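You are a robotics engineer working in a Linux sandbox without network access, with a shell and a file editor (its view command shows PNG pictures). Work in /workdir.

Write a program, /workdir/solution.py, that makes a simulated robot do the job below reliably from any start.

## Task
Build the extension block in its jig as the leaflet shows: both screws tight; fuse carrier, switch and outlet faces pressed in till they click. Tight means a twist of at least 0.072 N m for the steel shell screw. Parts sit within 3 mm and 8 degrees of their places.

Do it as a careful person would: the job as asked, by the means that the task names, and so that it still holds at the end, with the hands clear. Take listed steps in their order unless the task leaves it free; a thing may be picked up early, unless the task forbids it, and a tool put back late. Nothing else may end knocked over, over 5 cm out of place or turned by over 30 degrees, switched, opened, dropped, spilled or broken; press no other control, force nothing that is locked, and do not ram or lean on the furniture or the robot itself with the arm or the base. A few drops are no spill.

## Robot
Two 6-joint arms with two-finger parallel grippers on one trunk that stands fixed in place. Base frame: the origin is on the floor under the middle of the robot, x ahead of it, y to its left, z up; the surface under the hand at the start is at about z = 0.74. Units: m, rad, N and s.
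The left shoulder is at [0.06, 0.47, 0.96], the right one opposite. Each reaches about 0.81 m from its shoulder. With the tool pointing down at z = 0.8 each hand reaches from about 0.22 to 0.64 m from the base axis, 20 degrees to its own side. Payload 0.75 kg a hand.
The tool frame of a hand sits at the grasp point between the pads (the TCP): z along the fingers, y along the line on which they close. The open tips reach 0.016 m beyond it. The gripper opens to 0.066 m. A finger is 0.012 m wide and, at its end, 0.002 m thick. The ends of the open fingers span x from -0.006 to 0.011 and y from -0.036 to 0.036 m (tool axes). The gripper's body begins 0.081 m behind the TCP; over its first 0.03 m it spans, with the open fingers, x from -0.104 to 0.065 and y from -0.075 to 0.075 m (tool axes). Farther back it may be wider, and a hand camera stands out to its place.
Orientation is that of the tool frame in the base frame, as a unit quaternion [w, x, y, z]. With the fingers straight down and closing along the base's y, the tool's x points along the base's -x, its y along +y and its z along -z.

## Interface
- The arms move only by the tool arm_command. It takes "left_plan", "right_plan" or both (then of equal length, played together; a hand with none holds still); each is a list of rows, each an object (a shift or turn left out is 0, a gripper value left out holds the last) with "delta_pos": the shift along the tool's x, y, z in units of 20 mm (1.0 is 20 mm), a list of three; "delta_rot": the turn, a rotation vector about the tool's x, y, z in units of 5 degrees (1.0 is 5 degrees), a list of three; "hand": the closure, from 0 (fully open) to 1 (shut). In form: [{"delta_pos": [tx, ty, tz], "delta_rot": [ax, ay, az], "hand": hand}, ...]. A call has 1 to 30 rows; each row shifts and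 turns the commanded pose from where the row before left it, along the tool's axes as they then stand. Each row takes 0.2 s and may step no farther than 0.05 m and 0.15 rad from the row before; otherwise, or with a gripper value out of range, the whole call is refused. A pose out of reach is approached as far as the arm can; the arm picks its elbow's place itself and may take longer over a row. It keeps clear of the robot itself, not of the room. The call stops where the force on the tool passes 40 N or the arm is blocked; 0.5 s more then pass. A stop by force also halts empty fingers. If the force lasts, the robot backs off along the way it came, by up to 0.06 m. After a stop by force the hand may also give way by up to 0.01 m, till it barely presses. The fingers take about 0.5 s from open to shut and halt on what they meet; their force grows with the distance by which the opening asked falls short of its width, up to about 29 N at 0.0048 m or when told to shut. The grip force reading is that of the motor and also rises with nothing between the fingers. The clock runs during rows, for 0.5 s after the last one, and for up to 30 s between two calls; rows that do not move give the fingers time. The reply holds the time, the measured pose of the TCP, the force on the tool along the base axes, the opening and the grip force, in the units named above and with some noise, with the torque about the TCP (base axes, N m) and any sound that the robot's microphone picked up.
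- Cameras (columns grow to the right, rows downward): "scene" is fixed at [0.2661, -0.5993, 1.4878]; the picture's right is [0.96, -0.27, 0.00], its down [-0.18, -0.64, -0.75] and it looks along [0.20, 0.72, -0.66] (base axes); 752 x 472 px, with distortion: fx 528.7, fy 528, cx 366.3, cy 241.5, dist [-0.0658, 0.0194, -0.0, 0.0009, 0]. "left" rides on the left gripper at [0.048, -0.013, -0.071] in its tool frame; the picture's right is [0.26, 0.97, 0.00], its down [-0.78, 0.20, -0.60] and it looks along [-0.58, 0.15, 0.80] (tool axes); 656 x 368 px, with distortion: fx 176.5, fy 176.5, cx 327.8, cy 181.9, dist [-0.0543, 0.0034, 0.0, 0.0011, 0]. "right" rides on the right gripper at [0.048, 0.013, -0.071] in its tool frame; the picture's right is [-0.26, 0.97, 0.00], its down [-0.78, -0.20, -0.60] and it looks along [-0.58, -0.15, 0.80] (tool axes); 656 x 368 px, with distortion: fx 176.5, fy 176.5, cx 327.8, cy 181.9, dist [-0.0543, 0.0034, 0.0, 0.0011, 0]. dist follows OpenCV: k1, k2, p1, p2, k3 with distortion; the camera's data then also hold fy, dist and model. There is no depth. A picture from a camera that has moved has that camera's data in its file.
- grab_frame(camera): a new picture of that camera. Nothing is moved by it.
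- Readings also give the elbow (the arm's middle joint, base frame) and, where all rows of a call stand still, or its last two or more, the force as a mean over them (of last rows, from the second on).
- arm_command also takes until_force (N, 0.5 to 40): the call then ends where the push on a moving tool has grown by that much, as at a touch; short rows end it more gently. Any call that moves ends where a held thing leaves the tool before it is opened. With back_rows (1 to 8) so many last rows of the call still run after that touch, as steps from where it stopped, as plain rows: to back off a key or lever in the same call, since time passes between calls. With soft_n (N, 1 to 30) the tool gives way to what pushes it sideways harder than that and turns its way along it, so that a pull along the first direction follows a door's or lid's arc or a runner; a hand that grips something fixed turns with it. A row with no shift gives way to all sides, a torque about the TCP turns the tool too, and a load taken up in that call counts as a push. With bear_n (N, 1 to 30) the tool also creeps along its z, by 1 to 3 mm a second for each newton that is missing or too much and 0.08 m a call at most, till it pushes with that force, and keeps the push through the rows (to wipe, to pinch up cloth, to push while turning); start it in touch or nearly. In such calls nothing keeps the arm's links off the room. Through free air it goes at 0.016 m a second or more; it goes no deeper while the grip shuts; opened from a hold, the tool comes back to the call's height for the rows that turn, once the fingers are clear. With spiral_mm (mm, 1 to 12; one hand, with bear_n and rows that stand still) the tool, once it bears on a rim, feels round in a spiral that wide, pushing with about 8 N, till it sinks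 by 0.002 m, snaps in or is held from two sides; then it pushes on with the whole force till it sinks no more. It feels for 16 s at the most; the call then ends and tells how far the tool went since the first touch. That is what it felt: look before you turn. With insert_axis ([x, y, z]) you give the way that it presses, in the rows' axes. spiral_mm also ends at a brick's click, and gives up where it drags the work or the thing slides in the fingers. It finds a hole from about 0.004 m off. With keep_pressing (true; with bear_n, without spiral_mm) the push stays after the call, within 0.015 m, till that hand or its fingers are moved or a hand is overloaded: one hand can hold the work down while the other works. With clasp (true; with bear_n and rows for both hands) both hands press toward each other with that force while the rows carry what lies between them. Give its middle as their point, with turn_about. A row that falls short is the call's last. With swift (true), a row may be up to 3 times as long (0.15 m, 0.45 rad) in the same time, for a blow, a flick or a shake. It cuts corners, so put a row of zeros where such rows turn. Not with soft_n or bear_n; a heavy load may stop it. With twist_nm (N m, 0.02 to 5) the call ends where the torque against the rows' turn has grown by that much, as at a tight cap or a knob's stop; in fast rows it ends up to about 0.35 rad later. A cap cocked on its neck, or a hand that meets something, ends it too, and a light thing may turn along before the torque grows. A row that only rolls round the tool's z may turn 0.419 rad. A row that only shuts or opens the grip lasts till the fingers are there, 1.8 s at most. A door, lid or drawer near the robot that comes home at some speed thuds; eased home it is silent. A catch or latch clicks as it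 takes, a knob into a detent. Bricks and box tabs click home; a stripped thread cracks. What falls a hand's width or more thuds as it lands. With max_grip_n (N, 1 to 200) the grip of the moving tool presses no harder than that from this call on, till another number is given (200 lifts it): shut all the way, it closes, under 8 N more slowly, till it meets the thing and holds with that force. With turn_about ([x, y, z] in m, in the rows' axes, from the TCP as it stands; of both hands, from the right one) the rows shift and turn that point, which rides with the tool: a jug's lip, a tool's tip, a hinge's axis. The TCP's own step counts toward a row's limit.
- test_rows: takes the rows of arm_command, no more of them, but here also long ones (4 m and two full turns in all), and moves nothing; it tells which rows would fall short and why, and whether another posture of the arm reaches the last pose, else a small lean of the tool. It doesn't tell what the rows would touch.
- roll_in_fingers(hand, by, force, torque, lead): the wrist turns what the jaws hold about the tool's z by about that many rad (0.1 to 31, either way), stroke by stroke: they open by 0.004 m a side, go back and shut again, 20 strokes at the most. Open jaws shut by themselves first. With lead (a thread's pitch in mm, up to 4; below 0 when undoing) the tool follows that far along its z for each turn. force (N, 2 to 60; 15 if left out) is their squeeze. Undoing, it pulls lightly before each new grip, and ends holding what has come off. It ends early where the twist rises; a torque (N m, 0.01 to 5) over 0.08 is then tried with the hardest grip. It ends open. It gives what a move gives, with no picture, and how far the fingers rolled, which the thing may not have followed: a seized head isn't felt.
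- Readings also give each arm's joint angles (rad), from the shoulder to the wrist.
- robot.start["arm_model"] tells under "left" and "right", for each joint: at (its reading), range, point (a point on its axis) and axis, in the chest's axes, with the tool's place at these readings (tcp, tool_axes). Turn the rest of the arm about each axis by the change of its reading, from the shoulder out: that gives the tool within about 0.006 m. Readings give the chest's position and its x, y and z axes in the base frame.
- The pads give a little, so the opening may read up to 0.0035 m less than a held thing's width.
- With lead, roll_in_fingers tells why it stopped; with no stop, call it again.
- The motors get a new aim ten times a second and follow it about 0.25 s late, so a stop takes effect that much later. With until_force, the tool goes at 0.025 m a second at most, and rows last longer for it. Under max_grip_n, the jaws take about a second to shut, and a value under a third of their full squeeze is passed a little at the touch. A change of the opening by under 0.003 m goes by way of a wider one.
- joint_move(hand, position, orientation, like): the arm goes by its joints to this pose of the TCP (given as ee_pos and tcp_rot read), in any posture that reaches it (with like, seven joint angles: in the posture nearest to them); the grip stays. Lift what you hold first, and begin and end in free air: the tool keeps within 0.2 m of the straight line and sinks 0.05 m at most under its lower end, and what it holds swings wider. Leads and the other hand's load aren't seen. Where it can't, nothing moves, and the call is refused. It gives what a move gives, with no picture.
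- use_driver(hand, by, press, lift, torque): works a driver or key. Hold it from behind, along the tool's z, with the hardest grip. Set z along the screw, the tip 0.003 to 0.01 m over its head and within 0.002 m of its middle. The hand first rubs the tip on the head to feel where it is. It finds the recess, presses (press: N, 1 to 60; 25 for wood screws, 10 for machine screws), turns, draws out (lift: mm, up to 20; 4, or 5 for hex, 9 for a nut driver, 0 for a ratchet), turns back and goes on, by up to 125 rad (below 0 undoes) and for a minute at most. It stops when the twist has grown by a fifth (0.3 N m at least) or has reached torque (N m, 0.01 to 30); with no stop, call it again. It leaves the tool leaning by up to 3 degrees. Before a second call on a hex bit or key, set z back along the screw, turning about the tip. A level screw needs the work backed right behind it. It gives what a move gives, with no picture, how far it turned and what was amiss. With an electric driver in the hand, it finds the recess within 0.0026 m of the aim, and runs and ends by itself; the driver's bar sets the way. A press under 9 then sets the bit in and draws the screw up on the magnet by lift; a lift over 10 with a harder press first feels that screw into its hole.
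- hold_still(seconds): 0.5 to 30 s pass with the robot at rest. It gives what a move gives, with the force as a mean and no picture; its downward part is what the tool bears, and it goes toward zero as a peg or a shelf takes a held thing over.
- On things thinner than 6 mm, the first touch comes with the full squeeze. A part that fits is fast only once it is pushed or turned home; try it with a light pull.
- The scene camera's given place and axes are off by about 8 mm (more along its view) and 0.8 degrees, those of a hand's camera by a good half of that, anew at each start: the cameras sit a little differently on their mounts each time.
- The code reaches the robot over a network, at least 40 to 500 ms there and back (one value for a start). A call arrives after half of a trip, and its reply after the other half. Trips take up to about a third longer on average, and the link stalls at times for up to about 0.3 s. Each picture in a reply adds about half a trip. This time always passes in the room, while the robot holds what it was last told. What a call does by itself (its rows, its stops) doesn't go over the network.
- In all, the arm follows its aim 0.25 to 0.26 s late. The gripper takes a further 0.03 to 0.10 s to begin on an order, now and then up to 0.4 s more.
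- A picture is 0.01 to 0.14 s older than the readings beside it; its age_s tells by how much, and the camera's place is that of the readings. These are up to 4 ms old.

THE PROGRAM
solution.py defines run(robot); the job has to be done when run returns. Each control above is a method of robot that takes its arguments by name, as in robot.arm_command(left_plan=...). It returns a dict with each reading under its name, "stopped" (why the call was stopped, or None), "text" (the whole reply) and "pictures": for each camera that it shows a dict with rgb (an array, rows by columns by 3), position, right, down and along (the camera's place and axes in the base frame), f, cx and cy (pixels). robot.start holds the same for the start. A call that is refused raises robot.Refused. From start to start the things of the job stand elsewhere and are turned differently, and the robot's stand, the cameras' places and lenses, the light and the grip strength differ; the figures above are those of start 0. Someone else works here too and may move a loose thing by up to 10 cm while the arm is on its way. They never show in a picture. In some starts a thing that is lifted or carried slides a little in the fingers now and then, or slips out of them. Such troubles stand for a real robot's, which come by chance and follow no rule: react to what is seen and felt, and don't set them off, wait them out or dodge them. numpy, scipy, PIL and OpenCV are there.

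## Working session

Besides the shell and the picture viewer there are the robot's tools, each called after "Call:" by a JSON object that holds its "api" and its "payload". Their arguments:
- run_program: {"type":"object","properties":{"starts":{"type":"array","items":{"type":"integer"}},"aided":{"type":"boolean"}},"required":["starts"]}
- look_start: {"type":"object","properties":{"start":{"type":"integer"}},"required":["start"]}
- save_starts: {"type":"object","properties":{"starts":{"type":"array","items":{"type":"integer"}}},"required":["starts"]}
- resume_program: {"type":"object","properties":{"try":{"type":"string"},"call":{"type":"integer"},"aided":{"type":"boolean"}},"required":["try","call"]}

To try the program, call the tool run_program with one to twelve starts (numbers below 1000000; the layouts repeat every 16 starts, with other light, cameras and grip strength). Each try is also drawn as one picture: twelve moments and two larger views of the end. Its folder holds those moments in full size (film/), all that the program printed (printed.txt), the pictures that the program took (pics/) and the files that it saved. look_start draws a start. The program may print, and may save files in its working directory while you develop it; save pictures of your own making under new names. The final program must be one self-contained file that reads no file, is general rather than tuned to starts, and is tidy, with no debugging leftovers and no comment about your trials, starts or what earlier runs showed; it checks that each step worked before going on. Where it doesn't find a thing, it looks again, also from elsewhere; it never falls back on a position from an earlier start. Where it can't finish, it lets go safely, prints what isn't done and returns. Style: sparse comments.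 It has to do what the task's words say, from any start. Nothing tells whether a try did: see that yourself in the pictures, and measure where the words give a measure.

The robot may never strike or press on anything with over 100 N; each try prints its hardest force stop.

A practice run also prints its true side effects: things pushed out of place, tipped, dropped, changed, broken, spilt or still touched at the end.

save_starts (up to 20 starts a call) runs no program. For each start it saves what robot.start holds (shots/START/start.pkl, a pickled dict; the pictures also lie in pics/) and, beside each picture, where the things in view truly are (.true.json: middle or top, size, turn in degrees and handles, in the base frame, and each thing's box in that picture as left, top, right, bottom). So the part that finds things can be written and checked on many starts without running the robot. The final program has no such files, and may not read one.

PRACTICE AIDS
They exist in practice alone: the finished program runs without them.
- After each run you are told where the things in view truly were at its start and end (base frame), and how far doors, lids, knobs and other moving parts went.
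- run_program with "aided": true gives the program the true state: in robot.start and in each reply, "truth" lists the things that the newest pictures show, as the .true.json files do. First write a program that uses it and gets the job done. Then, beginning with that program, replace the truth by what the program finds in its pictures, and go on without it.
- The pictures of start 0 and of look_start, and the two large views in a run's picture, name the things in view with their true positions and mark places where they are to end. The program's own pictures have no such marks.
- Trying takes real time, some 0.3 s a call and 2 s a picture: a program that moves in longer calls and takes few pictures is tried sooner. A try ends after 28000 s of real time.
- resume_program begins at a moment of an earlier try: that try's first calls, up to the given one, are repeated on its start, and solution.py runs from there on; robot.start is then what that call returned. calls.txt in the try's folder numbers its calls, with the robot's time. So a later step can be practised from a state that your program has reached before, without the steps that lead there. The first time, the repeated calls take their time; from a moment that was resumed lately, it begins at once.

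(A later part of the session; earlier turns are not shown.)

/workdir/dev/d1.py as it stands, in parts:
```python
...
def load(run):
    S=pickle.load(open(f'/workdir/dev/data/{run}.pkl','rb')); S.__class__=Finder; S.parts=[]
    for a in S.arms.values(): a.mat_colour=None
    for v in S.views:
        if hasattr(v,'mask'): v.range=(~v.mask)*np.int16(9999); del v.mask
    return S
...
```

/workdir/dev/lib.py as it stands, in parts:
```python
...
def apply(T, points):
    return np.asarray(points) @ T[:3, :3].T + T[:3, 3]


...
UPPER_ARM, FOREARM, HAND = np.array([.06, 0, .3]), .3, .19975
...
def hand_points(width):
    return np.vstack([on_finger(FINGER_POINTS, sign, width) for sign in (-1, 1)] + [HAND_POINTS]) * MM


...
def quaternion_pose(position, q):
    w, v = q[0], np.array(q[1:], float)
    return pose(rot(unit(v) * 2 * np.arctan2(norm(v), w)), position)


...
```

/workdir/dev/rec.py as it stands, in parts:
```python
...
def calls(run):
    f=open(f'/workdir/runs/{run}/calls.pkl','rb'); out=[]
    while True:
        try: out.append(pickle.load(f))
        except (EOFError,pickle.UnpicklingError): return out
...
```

```bash
cd /workdir; cat dev/exp6.py dev/exp5.py dev/aid.py dev/build.py dev/dry.py dev/v1.py
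```

```text
from lib import *
#AID
BAND=np.array([.0046,0,.007,.0035,.003,.005]); RNG=np.random.default_rng(3)
class Lab(Assembly):
    def tz(self,arm):
        p=arm.part; p.T=arm.T@inv(p.grip); t=DEV.robot.true(p.kind,p.T); return round((t['foot_top_z'][0]-.752)*1e3),t['tilt']
    def raw(self,arm,*cmds): return arm.send([forward(arm.side,c) for c in cmds])
    def mid(self,arm):
        arm.heading=arm.slack=np.zeros(6); arm.goal=arm.q; return arm.q-arm.offset+arm.friction(arm.q)
    def band(self,arm):
        arm.heading=np.zeros(6); a=arm.friction(arm.q); arm.heading=np.ones(6); b=arm.friction(arm.q); arm.heading=np.zeros(6); return b-a
    def where(self,arm,seat,q=None):
        T=inv(seat)@forward(arm.side,arm.q if q is None else q)@inv(arm.part.grip); return gap(np.eye(4),T)
    def landing(self,arm,seat,z):
        q=arm.q
        for _ in range(3):
            p=(forward(arm.side,q)@inv(arm.part.grip))[:3,3]; q=q+np.eye(6)[1]*(z-self.where(arm,seat,q)[2])/jacobian(arm.side,q,p)[2,1]
        return q
    def want(self,arm,seat,off):
        q=self.landing(arm,seat,0); e=off-self.where(arm,seat,q)[[0,1,5]]; p=(forward(arm.side,q)@inv(arm.part.grip))[:3,3]
        J=np.kron(np.eye(2),seat[:3,:3].T)@jacobian(arm.side,q,p); dq=np.zeros(6); dq[[1,3,4,5]]=np.linalg.solve(J[[0,1,2,5]][:,[1,3,4,5]],np.r_[e[:2],0,e[2]]); dq[1]=0
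        return dq,e
    def steer(self,arm,seat,off):
        tol=np.array([9,9,9,.0009,.0008,.0015 if arm.part.kind in(STRIP,UPPER) else .006]); last=push=np.zeros(6); tr=[]
        for _ in range(7):
            dq,e=self.want(arm,seat,off); tr.append((dq[3:]*1e3).round(1).tolist()); s=np.sign(dq)*(np.abs(dq)>tol)
            if not s.any(): break
            push=np.where(s==last,push+.0008,0); last=s
            self.raw(arm,self.mid(arm)+np.abs(s)*dq+s*(.8*self.band(arm)+push))
        note('    steer',*tr)
    def shoulder(self,arm,seat,z,step=.0025):
        dq=(self.landing(arm,seat,z)-arm.q)[1]; c=self.mid(arm); e=np.eye(6)[1]; n=int(abs(dq)/step)+1
        self.raw(arm,*[c+e*(np.sign(dq)*self.band(arm)[1]+dq*k/n) for k in range(1,n+1)])
    def see(self,arm): self.see_held(arm.part,arm,self.look(arm,True))
    def ramp(self,arm,seat):
        c=self.mid(arm); self.raw(arm,c,c,c); A=np.array([13,22,16,12,11,13])*1e-3; q0=arm.q-arm.offset
        for k,u in enumerate(np.r_[np.arange(1,15),np.arange(13,-15,-1),np.arange(-13,15),np.arange(13,-1,-1)]/14):
            self.raw(arm,c+A*u); note('RAMP',((c+A*u-q0)*1e3).round(1),((arm.q-arm.offset-q0)*1e3).round(1),arm.reply[arm.side+'_ft_force'])
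            if k%3==0: picture(arm.look(),[(LOWER,self.jig)],'ramp')
    def f(self,w): return (w*np.repeat([1e3,1/DEG],3)).round(1).tolist()
    def peck(self,arm,seat,off,tag,look=True):
        self.steer(arm,seat,off); self.raw(arm,self.mid(arm)); f0=np.array(arm.reply[arm.side+'_ft_force'])
        a=self.where(arm,seat,self.landing(arm,seat,0)); h=self.where(arm,seat)[2]
        if look: self.see(arm)
        b=self.where(arm,seat,self.landing(arm,seat,0)); self.shoulder(arm,seat,-.004); c=self.where(arm,seat); df=arm.reply[arm.side+'_ft_force']-f0
        self.see(arm); d=self.where(arm,seat); z,tilt=self.tz(arm); ok=z<self.rim-1.6
        note('PECK',arm.part.kind.name,tag,'IN' if ok else 'no',f'z{z-self.rim:.0f} t{tilt} h{h*1e3:.1f} off',(off*[1e3,1e3,1/DEG]).round(1),'aimed',self.f(a),'seen',self.f(b)[:2],'read',self.f(c)[:3],'seen',self.f(d),'df',df.round(0))
        return ok
    def scrub(self,arm,seat):
        c=inverse(arm.side,arm.aim); z0=self.where(arm,seat)[2]; E=np.eye(6); tr=[]; last=0
        for t in (0,.5,1,1.5,0,-.5,-1,-1.5):
            side=E[3]*(t*.001/(.215*np.sin(arm.q[4]))+np.sign(t-last)*.002); last=t
            self.raw(arm,*[c+side+E[4]*u*.011 for u in(.6,1,1,-.3,-.7,-1,-1,0)]); w=self.where(arm,seat); tr.append((self.f(w)[:3],self.tz(arm)))
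            if self.tz(arm)[0]<self.rim-1.6: break
        note('SCRUB',arm.part.kind.name,'IN' if self.tz(arm)[0]<self.rim-1.6 else 'no',*tr)
    def coarse(self,arm,seat):
        arm.lag=np.zeros(6); arm.settle(); T=shifted(seat@arm.part.grip,level(arm.q[0])*.001)
        if self.where(arm,seat)[2]<.006: arm.move(shifted(arm.T,Z*.007),step=.003,fine=True)
        arm.move(shifted(T,Z*.009),step=.003); arm.trim(); arm.move(shifted(T,Z*.004),step=.002,fine=True); arm.lag=np.zeros(6); self.raw(arm,self.mid(arm)); self.see(arm)
    def press(self,arm,seat):
        arm.sounds.clear(); n=arm.T; arm.settle()
        for f in (4,6,8,11,14,18) if arm.part.kind in(FUSE,SWITCH) else (2,4):
            arm.move(shifted(n,Z*(arm.T[2,3]-n[2,3]-.002)),step=.001,force=-Z*f,fine=True); arm.stay(1,force=-Z*f)
            note('  press',f,self.f(self.where(arm,seat)),self.tz(arm),arm.sounds,arm.reply[arm.side+'_ft_force'])
            if 'snap' in arm.sounds: break
        self.see(arm); note('  pressed',self.f(self.where(arm,seat))); arm.settle(); arm.stay(2)
    def put_in(self,part,place,n,first):
        kind=part.kind
        for a in self.arms.values():
            if a.T[2,3]<1: self.resync(a)
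        plan=self.fetch(part,place); arm=plan.arm; self.carry(arm,plan.goal,kind.depth+.016); self.resync(arm); arm.lag=np.zeros(6)
        seat=shifted(self.jig@place,Z*kind.depth)
        if norm(rotvec(inv(place)@plan.goal))>1: part.grip=inv(place)@plan.goal@part.grip
        self.rim=(place[2,3]+kind.depth)*1e3; note('hover',kind.name,arm.side,arm.q,'tool',(inv(seat)@arm.T)[:3,:3].round(2).tolist()); checkpoint(self,'hover')
        if first: self.ramp(arm,seat)
        self.coarse(arm,seat); ok=False
        for k in range(n+12):
            lab=k<n; scrub=lab and k>=n-4; u=RNG.uniform(0,7)
            off=np.r_[np.cos(u)*.001,np.sin(u)*.001,0] if scrub else np.r_[RNG.normal(size=2)*(.0005*(k%2) if lab else .0004*(k>n)),0]
            if kind is STRIP: off*=.6
            ok=self.peck(arm,seat,off,k,look=lab and k%4<2)
            if scrub and not ok: self.scrub(arm,seat)
            if ok and not lab: break
            self.shoulder(arm,seat,.003,.004); w=self.where(arm,seat)
            if w[2]<.002: self.shoulder(arm,seat,.004,.004)
            if norm(w[3:5])>2.5*DEG or k%7==6: self.coarse(arm,seat)
        self.press(arm,seat); self.let_go(arm); part.T=self.jig@place; part.seat=place
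        self.rise(arm,.03); v=self.look(arm,True); picture(v,[(kind.shape,part.T)],'done'); note('done',kind.name,DEV.robot.rel(part)); self.resync(arm); checkpoint(self,'done')
def run(robot):
    S=resumed(robot,Lab,5,'/workdir/runs/011_start5/state/430.pkl')
    try:
        for k,(kind,seat,n) in enumerate([(STRIP,STRIP.seats[0],14),(SWITCH,SWITCH.seats[0],16),(FUSE,FUSE.seats[0],14),(SLEEVE,SLEEVE.seats[0],14),(STRIP,STRIP.seats[1],6)]):
            part=min([p for p in S.parts if p.kind is kind and p.seat is None],key=lambda p:S.plan_seating(p,seat).cost)
            try: S.put_in(part,seat,n,k==1)
            except Trouble as t: S.recover(part,t)
    except Exception: note(traceback.format_exc())
from lib import *
#AID
class Lab(Assembly):
    def tz(self,arm):
        p=arm.part; p.T=arm.T@inv(p.grip); t=DEV.robot.true(p.kind,p.T); return (t['foot_top_z'][0]-self.jig[2,3]*0-.752)*1e3,t['tilt']
    def one(self,way,aside,force,rimz,first=False):
        arm=way.arm; F=way.out*.4*force-Z*force
        now=way.place()
        if now[2]<3: arm.settle(); way.move((now[0]-.5,now[1],now[2]+3),(now[0]-1.5,now[1],5),step=.003)
        if first:
            way.move((-7,aside,6),(-5.5,aside,3.5),step=.0015); arm.trim()
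            p=way.move((-3.5,aside,0),step=.001,force=F)
        else:
            path=arm.line(way.tool((-7,aside-.5,5)),step=.003,fine=True); more=arm.line(way.tool((-3.5,aside,0)),step=.0013,fine=True,start=forward(arm.side,path[-1]))
            arm.play(path+more,force=[F*0]*len(path)+[F*k for k in np.linspace(0,1,len(more))]); p=way.place()
        tr=[(p,self.tz(arm))]; dropped=False
        for along in (-2,-.5,1,2.5,4):
            n=way.move((along,aside,0),step=.0005,force=F); tr.append((n,self.tz(arm)))
            if n[2]<p[2]-1.4 or along-n[0]>2.8 or n[0]>2.5: break
        arm.settle(); e=way.move((n[0],n[1],n[2]),leaning=0,step=.0005,force=F*.7); 
        e=way.move((e[0],e[1],e[2]-1),leaning=0,step=.0005,force=-Z*3); tz=self.tz(arm)
        ok=tz[0]<rimz-1.6 and tz[1]<7
        note('PASS',way.part.kind.name,f'lean {norm(way.lean)/DEG:.0f} F{force} a{aside}','IN' if ok else 'no',' '.join(f'({q[0]:.1f},{q[1]:.1f},{q[2]:.1f}|{t[0]-rimz:.0f})' for q,t in tr),f'end ({e[0]:.1f},{e[1]:.1f},{e[2]:.1f}|{tz[0]-rimz:.0f} t{tz[1]})')
        return ok
    def lift(self,way):
        arm=way.arm; arm.settle(); n=way.place(); way.move((n[0],n[1],4),(-3,0,7),leaning=0,step=.002); arm.trim()
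    def press(self,way,forces):
        arm=way.arm; arm.sounds.clear(); n=way.place()
        for f in forces:
            z=way.place()[2]; arm.move(way.tool((n[0],n[1],z-1.5),0),step=.001,force=-Z*f,fine=True); arm.stay(1,force=-Z*f)
            note('  press',f,way.place().round(1),self.tz(arm),arm.sounds)
            if 'snap' in arm.sounds: break
        arm.settle(); arm.stay(2)
    def put_in(self,part,seat,trials):
        plan=self.fetch(part,seat); arm=plan.arm; kind=part.kind; way=self.hover(arm,plan.goal); rimz=(seat[2,3]+kind.depth)*1e3
        note('hover q',arm.q,'tilt',np.arccos(-arm.T[2,2])/DEG,way.place().round(1),DEV.robot.rel(part)); base=way.lean.copy(); ok=False
        todo=[(l,a,True) for l in trials for a in(0,.7,-.7,1.4,-1.4)]+[(1,a,False) for a in(0,.6,-.6,1.2,-1.2,1.8,-1.8)*2]
        for k,(l,a,again) in enumerate(todo):
            first=k%5==0
            if first and k:
                self.lift(way); self.see_held(part,arm,self.look(arm,True)); way=Approach(arm,self.jig@plan.goal); base=way.lean.copy()
            way.lean=base*l; ok=self.one(way,a,self.force,rimz,first)
            if ok and not again: break
            self.lift(way)
        if not ok: raise Trouble('not in')
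        if kind is STRIP:
            n=way.place(); d=way.axes@self.jig[:3,0]
            for s in(1.5,-1.5,0): note('  shuffle',way.move(np.r_[n[:2],-6.6]+d*s,leaning=0,step=.0007,force=-Z*1.5+self.jig[:3,0]*s).round(1),self.tz(arm))
        self.press(way,(4,6,8,11,14,18) if kind in(FUSE,SWITCH) else (3,5) if kind is not SCREW else (1.5,3))
        snapped='snap' in arm.sounds; self.let_go(arm); where=part.T; part.T=self.jig@plan.goal; part.seat=seat
        if kind is SCREW: part.T=shifted(part.T,Z*(where[2,3]-part.T[2,3]))
        self.rise(arm,.03); v=self.look(arm,True); picture(v,[(kind.shape,part.T)],'done'); note('done',kind.name,DEV.robot.rel(part))
        if kind is FACE and not snapped:
            R=arm.T[:3,:3]; T=pose(R,apply(part.T,[0,0,.0118+.004])-R@[.0034,0,.016]); arm.move(shifted(T,Z*.008),step=.005,opening=0); arm.trim(); arm.move(T,step=.002,fine=True); arm.sounds.clear()
            for f in(4,7,10,14,18,22):
                arm.move(shifted(T,-Z*.004),step=.001,force=-Z*f,fine=True); arm.stay(1,force=-Z*f); note('  top',f,(gap(T,arm.T)[:3]*1e3).round(1),DEV.robot.rel(part),arm.sounds)
                if 'snap' in arm.sounds: break
            self.rise(arm,.03); v=self.look(arm,True); picture(v,[(kind.shape,part.T)],'done'); note('done',kind.name,DEV.robot.rel(part))
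    def tighten(self,part,torque):
        c=apply(self.jig@part.seat,[0,0,.016]); arm=min(self.arms.values(),key=lambda a:norm(c-SHOULDER[a.side]))
        R=min([self.jig[:3,:3]@downward(a) for a in np.arange(0,360,15)*DEG],key=lambda R:abs(inverse(arm.side,pose(R,c))[5]))
        T=pose(R,c+Z*.0015-R@[.0008,0,.016]); self.go(arm,inverse(arm.side,shifted(T,Z*.03)),.018,.012); v=self.look(arm,True); picture(v,[(SCREW.shape,part.T)],'screw')
        self.lower(arm,T); note('at',(gap(T,arm.T)*1e3).round(1),arm.q,DEV.robot.rel(part)); checkpoint(self,'roll')
        arm.settle(); arm.stay(4,opening=0); note('grip',arm.width,(gap(T,arm.T)*1e3).round(1))
        for by in (3,6,12,25,31,31,31):
            t=DEV.robot.now; r=arm.robot.roll_in_fingers(hand=arm.side,by=by,force=15,torque=torque,lead=.1); arm.read(r)
            note('rolled',by,f'{DEV.robot.now-t:.0f}s',(gap(T,arm.T)*1e3).round(1),arm.width,DEV.robot.rel(part))
            if 'twist' in r['text'].split('chest axes')[-1] and DEV.robot.true(SCREW,part.T)['foot_top_z'][1]<.7865 or 'nothing' in r['text']: break
        self.resync(arm); part.T=self.jig@part.seat; v=self.look(arm,True); picture(v,[(SCREW.shape,part.T)],'tight'); note('tight',DEV.robot.rel(part))
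    def install(self,kind,seat,trials):
        for _ in range(3):
            part=min([p for p in self.parts if p.kind is kind and p.seat is None],key=lambda p:self.plan_seating(p,seat).cost+norm(p.centre-(self.jig@seat)[:3,3]))
            try: return self.put_in(part,seat,trials)
            except Trouble as t: self.recover(part,t); trials=[]
def run(robot):
    from rec import Rec
    robot=Truth(Rec(robot)); S=DEV.S=Lab(robot); sid=start_id(robot); S.force=1.5 if sid%2 else 2.5
    try:
        S.scan(); S.take_stock(); checkpoint(S,'stock'); S.bring_near(); note('board',robot.jig()[:3,3],S.jig[:3,3])
        for kind in ((STRIP,SWITCH,FUSE,SLEEVE) if sid in(6,8,12,13) else (UPPER,SCREW,FACE)):
            for n,seat in enumerate(kind.seats[:2]):
                checkpoint(S,f'{kind.name} {n}'); S.install(kind,seat,[] if n or kind is UPPER else [1,0] if kind in(STRIP,SCREW) else [1,0,1.7])
            if kind is SCREW:
                for k,p in enumerate([p for p in S.parts if p.kind is SCREW and p.seat is not None]): checkpoint(S,'tighten'); S.tighten(p,(.08,.12)[k])
        checkpoint(S,'return'); S.slide(S.home)
    except Exception: note(traceback.format_exc())
import sys,time,pickle,traceback,os; sys.path.insert(0,'/workdir/dev')
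np.set_printoptions(precision=3,suppress=True,linewidth=250)
NAMES={'grey cord sleeve':SLEEVE,'upper block shell':UPPER,'brass contact strip':STRIP,'blue fuse carrier':FUSE,'black mains switch':SWITCH,'steel shell screw':SCREW,'pink outlet face':FACE}
DEV=Record(f=None,robot=None,n=0,S=None)
def short(x):
    if isinstance(x,(float,np.floating)): return round(float(x),2)
    if isinstance(x,(tuple,list)): return type(x)(short(y) for y in x)
    return x
def note(*a):
    if DEV.f is None: DEV.f=open('log.txt','w')
    print(f'[{getattr(DEV.robot,"n",0)} {getattr(DEV.robot,"now",0):.0f}s c{time.process_time():.0f}]',*[short(x) for x in a],file=DEV.f,flush=True)
def picture(v,items,tag):
    os.makedirs('dbg',exist_ok=True); w=copy.copy(v); w.cache={}; w.arm=None; w.rgb=None; w.range=None; w.mask=cv2.imencode('.png',(v.range==0).astype(np.uint8))[1]; w.side=v.arm.side; w.call=v.call=getattr(v,'call',DEV.robot.last)
    w.jig=DEV.S.jig; w.held=v.arm.part and (v.arm.part.kind.name,v.arm.part.grip); w.parts=[(p.kind.name,p.T,p.seat is not None) for p in DEV.S.parts]
    names={id(k.shape):n for n,k in NAMES.items()}; names.update({id(LOWER):'lower',id(CLOSED):'closed',id(MAT_SHAPE):'mat'})
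    pickle.dump((vars(w),[(names.get(id(s)),T) for s,T in items]),open(f'dbg/{w.call:04d}_{tag}.pkl','wb'))
def start_id(robot):
    return min(range(16),key=lambda s:norm(np.array(pickle.load(open(f'/workdir/shots/{s}/start.pkl','rb'))['left_ee_pos'])-robot.start['left_ee_pos']))
NOBODY=dict(centre=[0,0,0],tilt=-1,yaw=0,foot_top_z=[0,0],name='')
class Truth:
    def __init__(s,robot): s.r=robot; s.start=robot.start; s.Refused=robot.Refused; s.things=[]; s.n=0; s.now=0; s.last=0; s.add(robot.start); DEV.robot=s
    def __reduce__(s): return (str,('robot',))
    def add(s,r):
        new=r.get('truth') or []; s.now=r.get('time',s.now); s.new=new
        s.things=[t for t in s.things if not any(n['name']==t['name'] and (norm(np.subtract(n['centre'],t['centre']))<.02 or not any(w in t['name'] for w in('face','screw','strip','eye'))) for n in new)]+list(new)
    def __getattr__(s,name):
        if name.startswith('__'): raise AttributeError(name)
        def call(**kw):
            r=getattr(s.r,name)(**kw); s.n+=1; s.add(r)
            if name=='grab_frame': s.last=s.n
            tail=r['text'].split('chest axes')[-1].split('\n')[1:] if name!='grab_frame' else []
            if r.get('stopped') or tail: note('   >>',name,r.get('stopped') or '',' '.join(tail)[:400])
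            return r
        return call
    def get(s,name): return [t for t in s.things if name in t['name']]
    def jig(s):
        t=s.get('lower block shell')
        return at(t[0]['centre'][0]*1e3,t[0]['centre'][1]*1e3,752,t[0]['yaw']*DEG) if t else DEV.S.jig
    def true(s,kind,T):
        c=apply(s.jig()@inv(DEV.S.jig)@T,kind.middle)
        return min([t for t in s.new if NAMES.get(t['name']) is kind] or [t for t in s.things if NAMES.get(t['name']) is kind] or [NOBODY],key=lambda t:norm(t['centre']-c))
    def err(s,kind,T):
        t=s.true(kind,T); U=s.jig()@inv(DEV.S.jig)@T
        if t is NOBODY: return ''
        return f"err {((apply(U,kind.middle)-t['centre'])*1e3).round(0)} tilt {np.arccos(np.clip(T[2,2],-1,1))/DEG:.0f}/{t['tilt']} yaw {yaw_of(U)/DEG:.0f}/{t['yaw']}"
    def rel(s,part):
        "true place of a part relative to the lower shell"
        t=s.true(part.kind,part.T); J=s.jig()
        return f"true {(apply(inv(J),t['centre'])*1e3).round(0)} yaw {t['yaw']-yaw_of(J)/DEG:.0f} tilt {t['tilt']} z {[round((z-.752)*1e3) for z in t['foot_top_z']]}"
def checkpoint(S,tag):
    os.makedirs('state',exist_ok=True)
    d=dict(jig=S.jig,home=S.home,parts=[(p.kind.name,p.T,p.seat,p.grip) for p in S.parts],
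           arms={h:{**{k:v for k,v in vars(a).items() if k not in('robot','reply','masks','part')},'part':a.part and S.parts.index(a.part)} for h,a in S.arms.items()})
    pickle.dump(d,open(f'state/{DEV.robot.n}.pkl','wb')); note('CHECKPOINT',tag)
def restore(S,path):
    d=pickle.load(open(path,'rb')); S.jig,S.home=d['jig'],d['home']; S.parts=[]
    for n,T,seat,grip in d['parts']:
        k=[k for k in KINDS if k.name==n][0]; p=Part(k,T); p.T=T; p.grip=grip; p.seat=None if seat is None else min(k.seats,key=lambda s:norm((s-seat)[:3,3])); S.parts.append(p)
    for h,v in d['arms'].items():
        a=S.arms[h]; vars(a).update(v); a.part=None if v['part'] is None else S.parts[v['part']]; a.masks={}; a.view()
def resumed(robot,cls,first,state):
    from rec import Rec
    robot=Truth(Rec(robot)); robot.start=pickle.load(open(f'/workdir/shots/{first}/start.pkl','rb')); S=DEV.S=cls(robot); restore(S,state)
    r=robot.hold_still(seconds=.5)
    for a in S.arms.values(): a.read(r)
    return S
import glob,sys
src=''.join(open(f).read() for f in sorted(glob.glob('/workdir/src/[0-9]*.py')))
open('/workdir/dev/lib.py','w').write(src.rstrip()+'\n')
if len(sys.argv)>1:
    extra='' if sys.argv[1]=='final' else '\n\n'+open(f'/workdir/dev/{sys.argv[1]}.py').read().replace('#AID',open('/workdir/dev/aid.py').read()).replace('from lib import *','')
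    open('/workdir/solution.py','w').write(src.rstrip()+'\n'+extra)
import os; os.environ['OMP_NUM_THREADS']='1'
import sys; sys.path.insert(0,'/workdir'); sys.path.insert(0,'/workdir/dev')
import solution, pickle, json, numpy as np
from solution import *
from scipy.spatial.transform import Rotation as Ro
NM={'grey cord sleeve':SLEEVE,'upper block shell':UPPER,'brass contact strip':STRIP,'blue fuse carrier':FUSE,'black mains switch':SWITCH,'steel shell screw':SCREW,'pink outlet face':FACE}
def truth(n):
    import glob
    from rec import calls
    T=[t for c in('scene','left','right') for t in json.load(open(f'/workdir/shots/{n}/pics/000_{c}.true.json'))['things']]
    f=f'/workdir/dev/data/truth{n}.json'
    if os.path.exists(f): T=json.load(open(f))
    return list({(t['name'],tuple(t['centre'])):t for t in T}.values())
def frame_local(name):
    f=sys._getframe(1)
    while f and name not in f.f_locals: f=f.f_back
    return f and f.f_locals[name]
class Fake:
    Refused=KeyError
    def __init__(s,n):
        s.start=pickle.load(open(f'/workdir/shots/{n}/start.pkl','rb')); s.t=0; s.n=0; s.p=0; s.start['truth']=truth(n)
        s.T={h:quaternion_pose(s.start[h+'_ee_pos'],s.start[h+'_tcp_rot']) for h in SHOULDER}; s.w={h:.066 for h in SHOULDER}
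        s.M={h:inv(s.T[h])@camera_pose(s.start['pictures'][h]) for h in SHOULDER}; s.S=None
    def reply(s,text=''):
        r=dict(s.start,pictures={},stopped=None,time=s.t,text='chest axes'+text); s.n+=1
        for h,T in s.T.items():
            if s.S: a=s.S.arms[h]; T=forward(h,inverse(h,T)-a.friction(a.goal)-a.lag)
            r[h+'_ee_pos']=T[:3,3].tolist(); r[h+'_tcp_rot']=np.roll(Ro.from_matrix(T[:3,:3]).as_quat(),1).tolist(); r[h+'_gripper_width']=s.w[h]
        return r
    def arm_command(s,**k):
        for h in SHOULDER:
            for r in k.get(h+'_plan',[]):
                assert norm(r['delta_pos'])*.02<=.05 and norm(r['delta_rot'])*5*DEG<=.15
                s.T[h]=s.T[h]@pose(rot(np.array(r['delta_rot'])*5*DEG),np.array(r['delta_pos'])*.02); s.t+=.2
                if 'hand' in r: s.w[h]=.066*(1-r['hand'])
                if r.get('hand')==1 and sys._getframe(1).f_code.co_name: s.w[h]=getattr(frame_local('plan'),'width',0)-.001
        s.t+=.5; return s.reply('\nheard: snap' if sys._getframe(5).f_code.co_name in('press','push') or sys._getframe(4).f_code.co_name in('press','push') else '')
    def grab_frame(s,camera):
        r=s.reply(); s.p+=1; p=dict(s.start['pictures'][camera])
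        if camera!='scene': C=quaternion_pose(r[camera+'_ee_pos'],r[camera+'_tcp_rot'])@s.M[camera]; p.update(position=C[:3,3].tolist(),right=C[:3,0].tolist(),down=C[:3,1].tolist(),along=C[:3,2].tolist())
        r['pictures']={camera:p}; return r
    def joint_move(s,hand,position,orientation): s.T[hand]=quaternion_pose(position,orientation); return s.reply()
    def hold_still(s,seconds): return s.reply()
    def roll_in_fingers(s,**k): return s.reply('\nthe twist at the wrist rose')
def fake_scan(S):
    f.S=S; T=f.start['truth']; t=([t for t in T if t['name']=='extension block work board']+[dict(centre=[.505,.045],yaw=-90)])[0]
    S.jig=S.home=at(t['centre'][0]*1e3,t['centre'][1]*1e3,752,t['yaw']*DEG)@at(0,45)
    for a in S.arms.values():
        a.view(); S.go(a,inverse(a.side,PARKED[a.side]))
        for _ in S.tour_half(a): S.views.append(a.look())
def fake_detect(S,kind,views,others,count,*a):
    out=[]
    for t in f.start['truth']:
        if NM.get(t['name']) is kind:
            R=rot(Z*t['yaw']*DEG)@rot((Y if kind is SCREW else X)*t['tilt']*DEG); out.append(Record(T=pose(R,t['centre']-R@kind.middle),worth=1.1 if t['tilt']<3 else .9,flat=True,score=.7,colour=.5))
    return out
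def fake_identify(S,kind,views,spot,loose=False):
    p=min([p for p in S.parts if p.kind is kind],key=lambda p:norm(p.centre-spot)); return Record(T=p.T,worth=1,flat=True,score=.7,colour=.5)
real_fit=solution.fit
def fake_fit(shapes,T,*a,**k): r=real_fit(shapes,T,*a,**k); r.T=T; r.score=.75; return r
if __name__=='__main__':
    Survey.scan=fake_scan; Finder.detect=fake_detect; Finder.identify=fake_identify; solution.fit=fake_fit; solution.find_mat=lambda v:Record(T=f.S.jig,score=.7); solution.agreement=lambda *a:(.5,.5); Handling.check_hold=lambda *a:None
    solution.edge_match=lambda shape,T,views,shifts,*a:-norm(shifts)
    if hasattr(solution,'Lab') and hasattr(solution.Lab,'tz'): solution.Lab.tz=lambda s,arm:(0,0)
    if hasattr(solution,'dry_patch'): solution.dry_patch()
    os.chdir("/tmp"); f=Fake(int(sys.argv[1]))
    if hasattr(solution,"resumed"):
        real=solution.resumed
        def resumed(robot,cls,first,state):
            d=pickle.load(open(state,"rb")); f.T={h:v["read_pose"] for h,v in d["arms"].items()}; f.S=real(robot,cls,first,state); return f.S
        solution.resumed=resumed
    solution.run(f); print('time',f.t,'calls',f.n,'pics',f.p)
from show import *
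KN={k.name:k for k in KINDS}
def clear_view(v):
    P=[Part(KN[n],T) for n,T,seated in v.parts]
    for p,(n,T,s) in zip(P,v.parts): p.T=T
    if v.held:
        k=KN[v.held[0]]; T=v.tool@inv(v.held[1]); p=min([p for p in P if p.kind is k],key=lambda p:norm((p.T-T)[:3,3])); p.T=T
    return masked(v,[s for p,(n,T,seated) in zip(P,v.parts) if p.kind is not UPPER or not seated for s in p.solids()])
def refit(v,shape=LOWER,spread=(2,2,2,.6,.6,.6),search=True):
    c=[clear_view(v)]; T=v.jig; pivot=apply(inv(T),apply(v.tool,[0,0,.02]))
    if search:
        sh=lattice((6,6,2),1); m=edge_match(shape,T,c,sh,1.,200); T=shifted(T,sh[m.argmax()])
    f=fit([shape],T,c,spread,(3,2,1.5,1.5,1.2),pivot=pivot); f.d=gap(v.jig@pose(p=pivot),f.T@pose(p=pivot)); f.d[:3]=f.d[:3]@v.jig[:3,:3]; f.d[3:]=f.d[3:]@v.jig[:3,:3]; return f
if __name__=='__main__':
    run=sys.argv[1]; ims=[]
    for c in map(int,sys.argv[2:]):
        v,_=getview(run,c); t=time.time(); f=refit(v); print(c,round(f.score,2),int(f.count),(f.d*1e3).round(1),round(time.time()-t,2))
        ims.append(draw(v,[(LOWER,f.T)],740,[235,20,420,205],flip=False))
    grid(ims[:4],2)
```

```bash
cd /workdir; grep -h "out of reach" runs/0*/log.txt | cut -c1-330 | sort | uniq | head -12; python3 -c "
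import pickle;d=pickle.load(open('shots/5/start.pkl','rb'));print(list(d.keys()))"; cat dev/rec.py dev/show.py dev/dbg.py; cat /tmp/d4.py
```

```text
['stopped', 'text', 'time', 'left_ee_pos', 'left_tcp_rot', 'left_ft_force', 'left_torque', 'left_gripper_width', 'left_grip_force', 'left_joint angles', 'left_elbow', 'right_ee_pos', 'right_tcp_rot', 'right_ft_force', 'right_torque', 'right_gripper_width', 'right_grip_force', 'right_joint angles', 'right_elbow', 'chest position', 'chest axes', 'pictures', 'arm_model']
"""dev: records every call of a run; replays it offline"""
import pickle,os,time,copy,glob,cv2
class Rec:
    def __init__(s,robot):
        s.r=robot; s.start=robot.start; s.Refused=robot.Refused; s.n=0; s.f=open('calls.pkl','wb'); s.put('start',{},robot.start); s.t=time.process_time()
    def put(s,name,kw,r):
        r=dict(r)
        if r.get('pictures'): r['pictures']={k:dict(p,rgb=cv2.imencode('.png',p['rgb'])[1]) for k,p in r['pictures'].items()}
        pickle.dump((name,kw,r),s.f); s.f.flush()
    def __getattr__(s,name):
        def call(**kw):
            r=getattr(s.r,name)(**kw); s.n+=1; s.put(name,kw,r); return r
        return call
    def __reduce__(s): return (str,('robot',))
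def calls(run):
    f=open(f'/workdir/runs/{run}/calls.pkl','rb'); out=[]
    while True:
        try: out.append(pickle.load(f))
        except (EOFError,pickle.UnpicklingError): return out
def unpack(r):
    if r.get('pictures'): r=dict(r,pictures={k:dict(p,rgb=cv2.imdecode(p['rgb'],1)) for k,p in r['pictures'].items()})
    return r
class End(BaseException): pass
class Replay:
    Refused=KeyError
    def __init__(s,run,stop=10**9): s.L=calls(run); s.start=unpack(s.L[0][2]); s.n=0; s.stop=stop
    def __getattr__(s,name):
        if name.startswith('__'): raise AttributeError(name)
        def call(**kw):
            s.n+=1
            if s.n>=min(len(s.L),s.stop): raise End('end')
            if s.L[s.n][0]!=name or set(kw)!=set(s.L[s.n][1]): raise End(f'diverged at {s.n}: {name} vs {s.L[s.n][0]}')
            return unpack(s.L[s.n][2])
        return call
    def __reduce__(s): return (str,('robot',))
from dbg import *
from rec import *
NAMES={'grey cord sleeve':SLEEVE,'upper block shell':UPPER,'brass contact strip':STRIP,'blue fuse carrier':FUSE,'black mains switch':SWITCH,'steel shell screw':SCREW,'pink outlet face':FACE}
LOGS={}
def getview(run,call):
    if run not in LOGS: LOGS[run]=calls(run)
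    fs=sorted(glob.glob(f'/workdir/runs/{run}/dbg/{call:04d}_*.pkl')); d,items=pickle.load(open(fs[0],'rb'))
    for f in fs[1:]: items+=pickle.load(open(f,'rb'))[1]
    v=View.__new__(View); v.__dict__.update(d); r=unpack(LOGS[run][call][2]); v.rgb=r['pictures'][d['side']]['rgb']; v.range=(cv2.imdecode(d["mask"],0)==0)*np.int16(9999); v.truth=r.get('truth'); v.tag=fs[0].split('_')[-1][:-4]
    return v,[({'lower':LOWER,'closed':CLOSED,'mat':MAT_SHAPE}.get(n) or NAMES[n].shape,T) for n,T in items if n]
if __name__=='__main__':
    ims=[];lab=[]; plain='-p' in sys.argv; full='-f' in sys.argv; args=[a for a in sys.argv[1:] if a[0]!='-']
    for a in args:
        if '_' in a: run=a; continue
        v,items=getview(run,int(a)); ims.append(draw(v,[] if plain else items,size=740 if full else 490,crop=[0,0,656,368] if full else [230,20,430,230] if v.side=='left' else [226,20,426,230],flip=False)); lab.append(f'{a} {v.tag}')
    grid(ims,2 if full else 3,labels=lab)
import os; os.environ.setdefault('OMP_NUM_THREADS','1')
from lib import *
import pickle, json, glob, time, sys
np.set_printoptions(precision=3,suppress=True,linewidth=200)
def shot(s): return pickle.load(open(f'/workdir/shots/{s}/start.pkl','rb'))
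def draw(v,items,size=400,crop=None,pad=14,flip=True,mask=False):
    pts=[]
    for M,T in items:
        e=M.edges(T,v)
        if len(e.points): pts.append((v.project(apply(T,e.points-e.spans*.22)),v.project(apply(T,e.points+e.spans*.22))))
    h,w=v.rgb.shape[:2]
    if crop is None:
        if pts: a=np.vstack([q[0] for q in pts]); crop=[int(max(0,a[:,0].min()-pad)),int(max(0,a[:,1].min()-pad)),int(min(w,a[:,0].max()+pad)),int(min(h,a[:,1].max()+pad))]
        else: crop=[0,0,w,h]
    im=v.rgb[...,::-1].copy()
    if mask: im[cv2.morphologyEx((v.range==0).astype(np.uint8),cv2.MORPH_GRADIENT,np.ones((2,2),np.uint8))>0]=(255,0,255)
    im=im[crop[1]:crop[3],crop[0]:crop[2]]; sc=size/max(im.shape[:2])
    im=(255*np.clip(im/np.percentile(im,99.7),0,1)**0.8).astype(np.uint8)
    im=cv2.resize(im,None,fx=sc,fy=sc,interpolation=cv2.INTER_CUBIC)
    for k,(A,B) in enumerate(pts):
        for a,b in zip(A,B):
            f=lambda u:tuple((((u-crop[:2]+.5)*sc-.5)*16).round().astype(int).tolist())
            cv2.line(im,f(a),f(b),[(0,0,255),(0,255,0),(255,128,0),(0,255,255),(255,0,255)][k%5],1,cv2.LINE_AA,4)
    return im[::-1,::-1].copy() if flip else im
def grid(ims,cols,out='/workdir/v/a.png',labels=None):
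    h=max(i.shape[0] for i in ims); w=max(i.shape[1] for i in ims); rows=(len(ims)+cols-1)//cols
    W=np.zeros((rows*h,cols*w,3),np.uint8)
    for k,i in enumerate(ims):
        W[k//cols*h:k//cols*h+i.shape[0],k%cols*w:k%cols*w+i.shape[1]]=i
        if labels is not None: cv2.putText(W,str(labels[k]),(k%cols*w+3,k//cols*h+14),0,0.5,(0,255,255),1)
    cv2.imwrite(out,W)
import sys; sys.path.insert(0,'/workdir/dev')
from dbg import *
from rec import *
np.set_printoptions(precision=1,suppress=True,linewidth=200)
run,side,a,b=sys.argv[1],sys.argv[2],int(sys.argv[3]),int(sys.argv[4])
L=calls(run); A=None
for n,(name,kw,r) in enumerate(L):
    if name=='joint_move' and kw['hand']==side: A=quaternion_pose(kw['position'],kw['orientation'])
    elif side+'_plan' in kw and A is not None:
        for row in kw[side+'_plan']: A=A@pose(rot(np.array(row['delta_rot'])*5*DEG),np.array(row['delta_pos'])*.02)
    else: continue
    T=quaternion_pose(r[side+'_ee_pos'],r[side+'_tcp_rot'])
    if a<=n<b: print(n,name[:5],len(kw.get(side+'_plan',[])),r['time'],T[:3,3]*1e3,'aim-T',(gap(T,A)*1e3)[:3],'dq',((inverse(side,A)-inverse(side,T))*1e3).round(0),r[side+'_ft_force'],r['text'].split('chest axes')[-1].split('\n')[1:])
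```

```bash
cd /workdir; grep -v "look \|held \|RAMP\|steer" runs/012_start5/log.txt | cut -c1-210 | grep -n "joint_move\|pick\|hover\|press\|done\|TROUBLE\|heard" | head -50; ls runs/012_start5; tail -3 runs/012_start5/calls.txt | cut -c1-200
```

```text
2:[3 1149s c4] pick contact strip left cost 0.36 0.36 tilt 0.16 q [-0.561  0.524  1.826  0.003  0.789  0.99 ]
6:[18 1185s c5] hover contact strip left [-0.817  0.773  1.202  0.02   1.224 -2.421] tool [[1.0, 0.01, -0.05], [0.01, -1.0, -0.02], [-0.06, 0.02, -1.0]]
7:[18 1185s c5] CHECKPOINT hover
23:[234 1446s c17]   press 2 [-1.6, -1.2, -8.7, 0.9, 0.3, -0.1] (3, 2) [] [4.0, -4.1, 13.1]
24:[236 1449s c17]   press 4 [-1.6, -1.2, -8.8, 0.9, 0.3, -0.1] (3, 2) [] [-2.4, 3.4, 17.1]
25:[237 1449s c17]   pressed [-0.5, -1.1, -8.7, 0.7, -0.3, -0.2]
26:[241 1455s c17] done contact strip true [-40.   6.  32.] yaw 180 tilt 16 z [10, 54]
27:[243 1459s c17] CHECKPOINT done
29:[245 1463s c17] pick switch right cost 0.14 0.03 tilt 7.5 q [ 0.897  0.818  1.257 -0.023  1.195 -0.155]
34:[261 1497s c19] hover switch right [0.886 0.913 0.988 0.098 1.21  2.398] tool [[-1.0, -0.01, -0.08], [-0.01, 1.0, -0.05], [0.08, -0.05, -1.0]]
35:[261 1497s c19] CHECKPOINT hover
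36:[389 1619s c22]    >> arm_command  heard: snap
42:[455 1695s c26]    >> arm_command  heard: pop
43:[456 1696s c26]    >> arm_command  heard: snap
49:[544 1797s c30]    >> arm_command  heard: pop
51:[548 1803s c31]    >> arm_command  heard: snap
58:[641 1915s c35]   press 4 [2.9, 0.6, -8.7, -0.5, 2.9, 0.0] (3, 0) [] [-7.4, -7.2, 17.2]
59:[643 1917s c35]   press 6 [2.9, 0.5, -8.7, -0.6, 3.0, 0.0] (3, 0) [] [-6.3, -6.9, 19.8]
60:[645 1919s c35]   press 8 [2.8, 0.5, -8.7, -0.4, 3.3, 0.0] (3, 0) [] [-5.1, -7.6, 20.1]
61:[647 1921s c35]   press 11 [2.7, 0.6, -8.8, -0.4, 3.3, 0.0] (3, 0) [] [4.5, 5.0, 28.0]
62:[649 1923s c35]   press 14 [2.7, 0.6, -8.9, -0.5, 3.2, 0.0] (3, 0) [] [-7.1, -8.3, 28.9]
63:[651 1925s c35]   press 18 [2.6, 0.6, -8.9, -0.6, 3.1, 0.0] (3, 0) [] [-10.9, -13.6, 33.2]
64:[652 1925s c35]   pressed [3.1, 0.5, -7.7, -0.4, 2.9, -0.2]
65:[656 1931s c35] done switch true [56. -0. 19.] yaw 180 tilt 0 z [3, 35]
66:[658 1935s c35] CHECKPOINT done
68:[660 1939s c36] pick fuse carrier right cost 1.35 0.93 tilt 15.03 q [ 1.153  0.442  2.002 -0.391  0.571 -1.901]
70:[664 1955s c36] TROUBLE the fuse carrier is not where it was
74:[673 1977s c39] pick cord sleeve left cost 1.02 0.14 tilt 15.03 q [-0.543  0.803  1.332 -0.312  0.983 -1.57 ]
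75:[675 1987s c39]    >> arm_command  heard: thud
82:[692 2025s c40] pick cord sleeve right cost 0.73 0.72 tilt 0.0 q [ 0.931  0.763  1.351  0.     1.028 -0.131]
86:[705 2055s c41] hover cord sleeve right [ 0.865  0.897  1.012 -0.003  1.309 -0.736] tool [[1.0, 0.01, 0.06], [0.02, -1.0, -0.05], [0.06, 0.05, -1.0]]
87:[705 2055s c41] CHECKPOINT hover
103:[923 2299s c52]   press 2 [-2.9, 1.1, -4.1, 0.5, 0.5, 0.3] (4, 14) [] [-2.9, -3.7, 14.8]
104:[925 2301s c52]   press 4 [-3.8, 0.9, -5.9, 0.7, 0.6, 0.4] (2, 14) [] [2.5, 5.5, 15.9]
105:[926 2301s c52]   pressed [-3.7, 0.7, -5.7, 0.7, 0.2, 0.4]
106:[930 2306s c53] done cord sleeve true [106.  -1.  13.] yaw -1 tilt 0 z [3, 23]
107:[932 2311s c53] CHECKPOINT done
109:[934 2314s c53] pick contact strip left cost 0.36 0.36 tilt 0.44 q [-0.513  0.604  1.67   0.004  0.86   1.037]
113:[948 2345s c54] hover contact strip left [-0.838  0.738  1.307 -0.004  1.174 -2.44 ] tool [[1.0, 0.02, -0.06], [0.02, -1.0, -0.05], [-0.06, 0.05, -1.0]]
114:[948 2345s c54] CHECKPOINT hover
122:[1070 2489s c59]   press 2 [0.4, -6.1, -4.7, 4.9, 0.9, -0.1] (3, 5) [] [2.2, -3.1, 15.6]
123:[1072 2491s c59]   press 4 [0.6, -6.0, -4.8, 5.1, 0.9, 0.3] (3, 5) [] [1.0, -2.7, 18.0]
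124:[1073 2491s c60]   pressed [0.4, -5.8, -4.4, 5.2, 1.1, 0.2]
125:[1077 2497s c60] done contact strip true [-37. -20.  11.] yaw 180 tilt 32 z [2, 20]
126:[1079 2501s c60] CHECKPOINT done
calls.pkl
calls.txt
dbg
film
film.png
log.txt
pics
printed.txt
solution.py
state
1507 2497.4 s grab_frame
1508 2500.0 s arm_command
1509 2501.0 s joint_move
```

```bash
cd /workdir; python3 /tmp/d4.py 012_start5 right 255 268 | cut -c1-200; python3 /tmp/d4.py 012_start5 right 656 662 | cut -c1-200; grep -h -i "reach\|body" runs/011_start*/log.txt | cut -c1-300 | head -8
cat > /tmp/e1.py <<'E'
import sys; sys.path.insert(0,'/workdir/dev')
from dbg import *
from rec import *
import glob
for run in sorted(glob.glob('/workdir/runs/01[01]_*')):
    run=run.split('/')[-1]; L=calls(run); k=0
    for n,(name,kw,r) in enumerate(L):
        t=r['text'].split('chest axes')[-1]
        if 'reach' in r['text'] or 'body' in r['text']:
            side='left' if 'left_plan' in kw else 'right'
            T=quaternion_pose(r[side+'_ee_pos'],r[side+'_tcp_rot']); P=apply(T,hand_points(.04))
            k+=1
            if k<4: print(run,n,side,T[:3,3],'x',T[:3,0],'z',T[:3,2],'minx',P[P[:,0].argmin()],'wrist',apply(T,-HAND*Z),[l for l in r['text'].split('\n') if 'reach' in l or 'body' in l][0][:200])
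E
cd dev; python3 build.py; python3 /tmp/e1.py
```

```text
255 arm_c 6 1482.9 [379.5 -79.5 808.9] aim-T [ 5.5  7.2 23.9] dq [  0. -43.  -9.   1.  -2.  -3.] [1.8, 2.5, -4.5] []
256 arm_c 30 1490.0 [413.6 -22.  814.1] aim-T [4.4 1.2 6.5] dq [ -5.  -5. -12.   0.   3.  -5.] [1.5, 2.3, 4.1] []
257 arm_c 1 1491.0 [413.4 -22.4 812.9] aim-T [4.6 1.6 7.7] dq [ -4.  -5. -17.  -0.   7.  -4.] [0.8, 1.3, 2.4] []
258 arm_c 4 1492.7 [414.  -21.9 796.5] aim-T [4.1 0.9 6.1] dq [ -4.  -6. -10.  -0.   3.  -5.] [1.2, 2.7, 3.2] []
260 arm_c 7 1495.8 [407.5 -24.1 803. ] aim-T [10.6  3.1 27.6] dq [ -8. -39. -19.  -8.   9.   6.] [0.9, 3.1, -6.5] []
261 joint 0 1496.8 [403.6 -23.6 804.1] aim-T [ 3.9 -0.5  8.9] dq [ -6. -12.  -7.  -1.  10.   2.] [-3.0, -0.9, 0.3] []
262 arm_c 3 1498.2 [402.1 -22.7 801.5] aim-T [2.6 0.3 8.9] dq [ -4. -17.   3.   2.   0.  -1.] [3.2, 4.7, 2.2] []
263 arm_c 1 1499.3 [401.2 -22.8 801. ] aim-T [2.5 0.3 8.2] dq [ -3. -13.  -3.  -2.   6.  -0.] [1.6, 1.9, 2.6] []
265 arm_c 1 1500.9 [400.8 -22.9 800.7] aim-T [1.9 0.2 7.3] dq [ -2. -12.  -1.  -1.   5.   0.] [0.0, 1.7, 1.7] []
266 arm_c 1 1502.0 [399.3 -24.1 798.8] aim-T [2.4 1.3 8. ] dq [ -2. -11.  -7.   1.   6.   3.] [1.8, 3.0, 1.4] []
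267 arm_c 1 1503.2 [398.8 -24.7 797.2] aim-T [1.8 1.8 8.4] dq [  0.  -8. -14.  -2.  14.   5.] [3.5, 4.4, 4.2] []
657 arm_c 7 1934.0 [414.1 -22.9 819.5] aim-T [ 4.8  7.7 29.4] dq [  3. -44. -15.  -1.   1.   8.] [0.8, 0.5, -4.2] []
658 joint 0 1935.2 [411.8 -26.  820.5] aim-T [2.3 3.1 9. ] dq [ -0. -12.  -8.   2.  -1.   2.] [-7.4, -8.0, 0.8] []
659 arm_c 7 1937.6 [408.9 -29.3 831.4] aim-T [ 5.2  6.4 26.1] dq [  1. -37. -18.  -1.   2.   8.] [-0.1, -1.3, -4.7] []
660 joint 0 1938.7 [406.5 -32.  832.8] aim-T [2.4 2.7 8.6] dq [ -0.  -9. -13.   0.   3.   1.] [-4.3, -4.8, 1.8] []
661 arm_c 30 1945.9 [336.3 -63.4 817.2] aim-T [ 2.5  5.5 17.8] dq [  2. -34.  -5.  -2.   1. -11.] [6.8, 10.3, -4.3] []
[588 1325s c230]    >> arm_command stopped in row 3 (right hand): the arm was blocked (arm near the robot's body); the commanded pose is now the measured one stops so far: 1 stopped in row 3 (right hand): the arm was blocked (arm near the robot's body); the commanded pose is now the measured one
010_start5 380 left [0.297 0.248 0.801] x [ 0.881 -0.004  0.473] z [ 0.473 -0.007 -0.881] minx [0.146 0.23  0.862] wrist [0.202 0.249 0.977] left hand out of reach, approached as far as the arm can: row 3 (row 3: the arm would meet the robot's body; short by 0.008 m and 0.0 rad)
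010_start5 381 left [0.291 0.244 0.798] x [ 0.887 -0.003  0.462] z [ 0.462 -0.011 -0.887] minx [0.141 0.227 0.861] wrist [0.199 0.247 0.975] left hand out of reach, approached as far as the arm can: row 5 (row 5: the arm would meet the robot's body; short by 0.003 m and 0.0 rad)
011_start13 60 right [ 0.286 -0.086  0.796] x [0.836 0.297 0.462] z [ 0.48   0.013 -0.877] minx [ 0.134 -0.1    0.855] wrist [ 0.191 -0.088  0.971] right hand out of reach, approached as far as the arm can: row 1 (row 1: the arm would meet the robot's body; short by 0.005 m and 0.052 rad)
011_start13 61 right [ 0.286 -0.085  0.796] x [0.837 0.291 0.462] z [ 0.48   0.011 -0.877] minx [ 0.134 -0.099  0.855] wrist [ 0.19  -0.088  0.971] right hand out of reach, approached as far as the arm can: row 1 (row 1: the arm would meet the robot's body; short by 0.002 m and 0.07 rad)
011_start13 63 right [-0.04  -0.051  0.857] x [0.67  0.531 0.519] z [ 0.625 -0.025 -0.78 ] minx [-0.195 -0.087  0.894] wrist [-0.165 -0.046  1.013] right hand out of reach, approached as far as the arm can: row 14 (row 14: the arm would meet the robot's body; short by 0.019 m and 0.052 rad)
011_start2 223 right [ 0.28  -0.005  0.8  ] x [ 0.663 -0.609  0.435] z [ 0.504 -0.066 -0.861] minx [0.137 0.051 0.857] wrist [0.179 0.008 0.972] right hand out of reach, approached as far as the arm can: row 8 (row 8: the arm would meet the robot's body; short by 0.005 m and 0.035 rad)
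011_start2 288 left [0.263 0.166 0.818] x [0.809 0.136 0.571] z [ 0.587 -0.161 -0.793] minx [0.105 0.19  0.854] wrist [0.146 0.198 0.976] left hand out of reach, approached as far as the arm can: row 2 (row 2: the arm would meet the robot's body; short by 0.008 m and 0.122 rad)
011_start2 477 right [ 0.272 -0.059  1.116] x [ 0.319  0.926 -0.203] z [ 0.275 -0.295 -0.915] minx [ 0.18  -0.039  1.191] wrist [0.217 0.    1.299] right hand out of reach, approached as far as the arm can: row 17 (row 17: joint 5 at its end (1 is at the shoulder); short by 0.004 m and 0.07 rad)
011_start8 204 right [ 0.341 -0.129  0.849] x [0.577 0.08  0.813] z [ 0.81   0.072 -0.582] minx [ 0.177 -0.127  0.837] wrist [ 0.179 -0.143  0.965] right hand out of reach, approached as far as the arm can: row 9 (row 9: the arm would meet the robot's body; short by 0.027 m and 0.017 rad)
011_start8 223 right [ 0.39  -0.088  0.961] x [ 0.927 -0.347 -0.142] z [-0.238 -0.253 -0.938] minx [ 0.311 -0.045  1.072] wrist [ 0.437 -0.037  1.148] right hand out of reach, approached as far as the arm can: row 8 (row 8: joint 5 at its end (1 is at the shoulder); short by 0.004 m and 0.052 rad)
011_start8 280 right [ 0.513 -0.098  1.035] x [-0.962  0.001 -0.273] z [ 0.273  0.01  -0.962] minx [ 0.428 -0.076  1.115] wrist [ 0.458 -0.099  1.227] right hand out of reach, approached as far as the arm can: row 25 (row 25: the arm is stretched; short by 0.009 m and 0.07 rad)
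```

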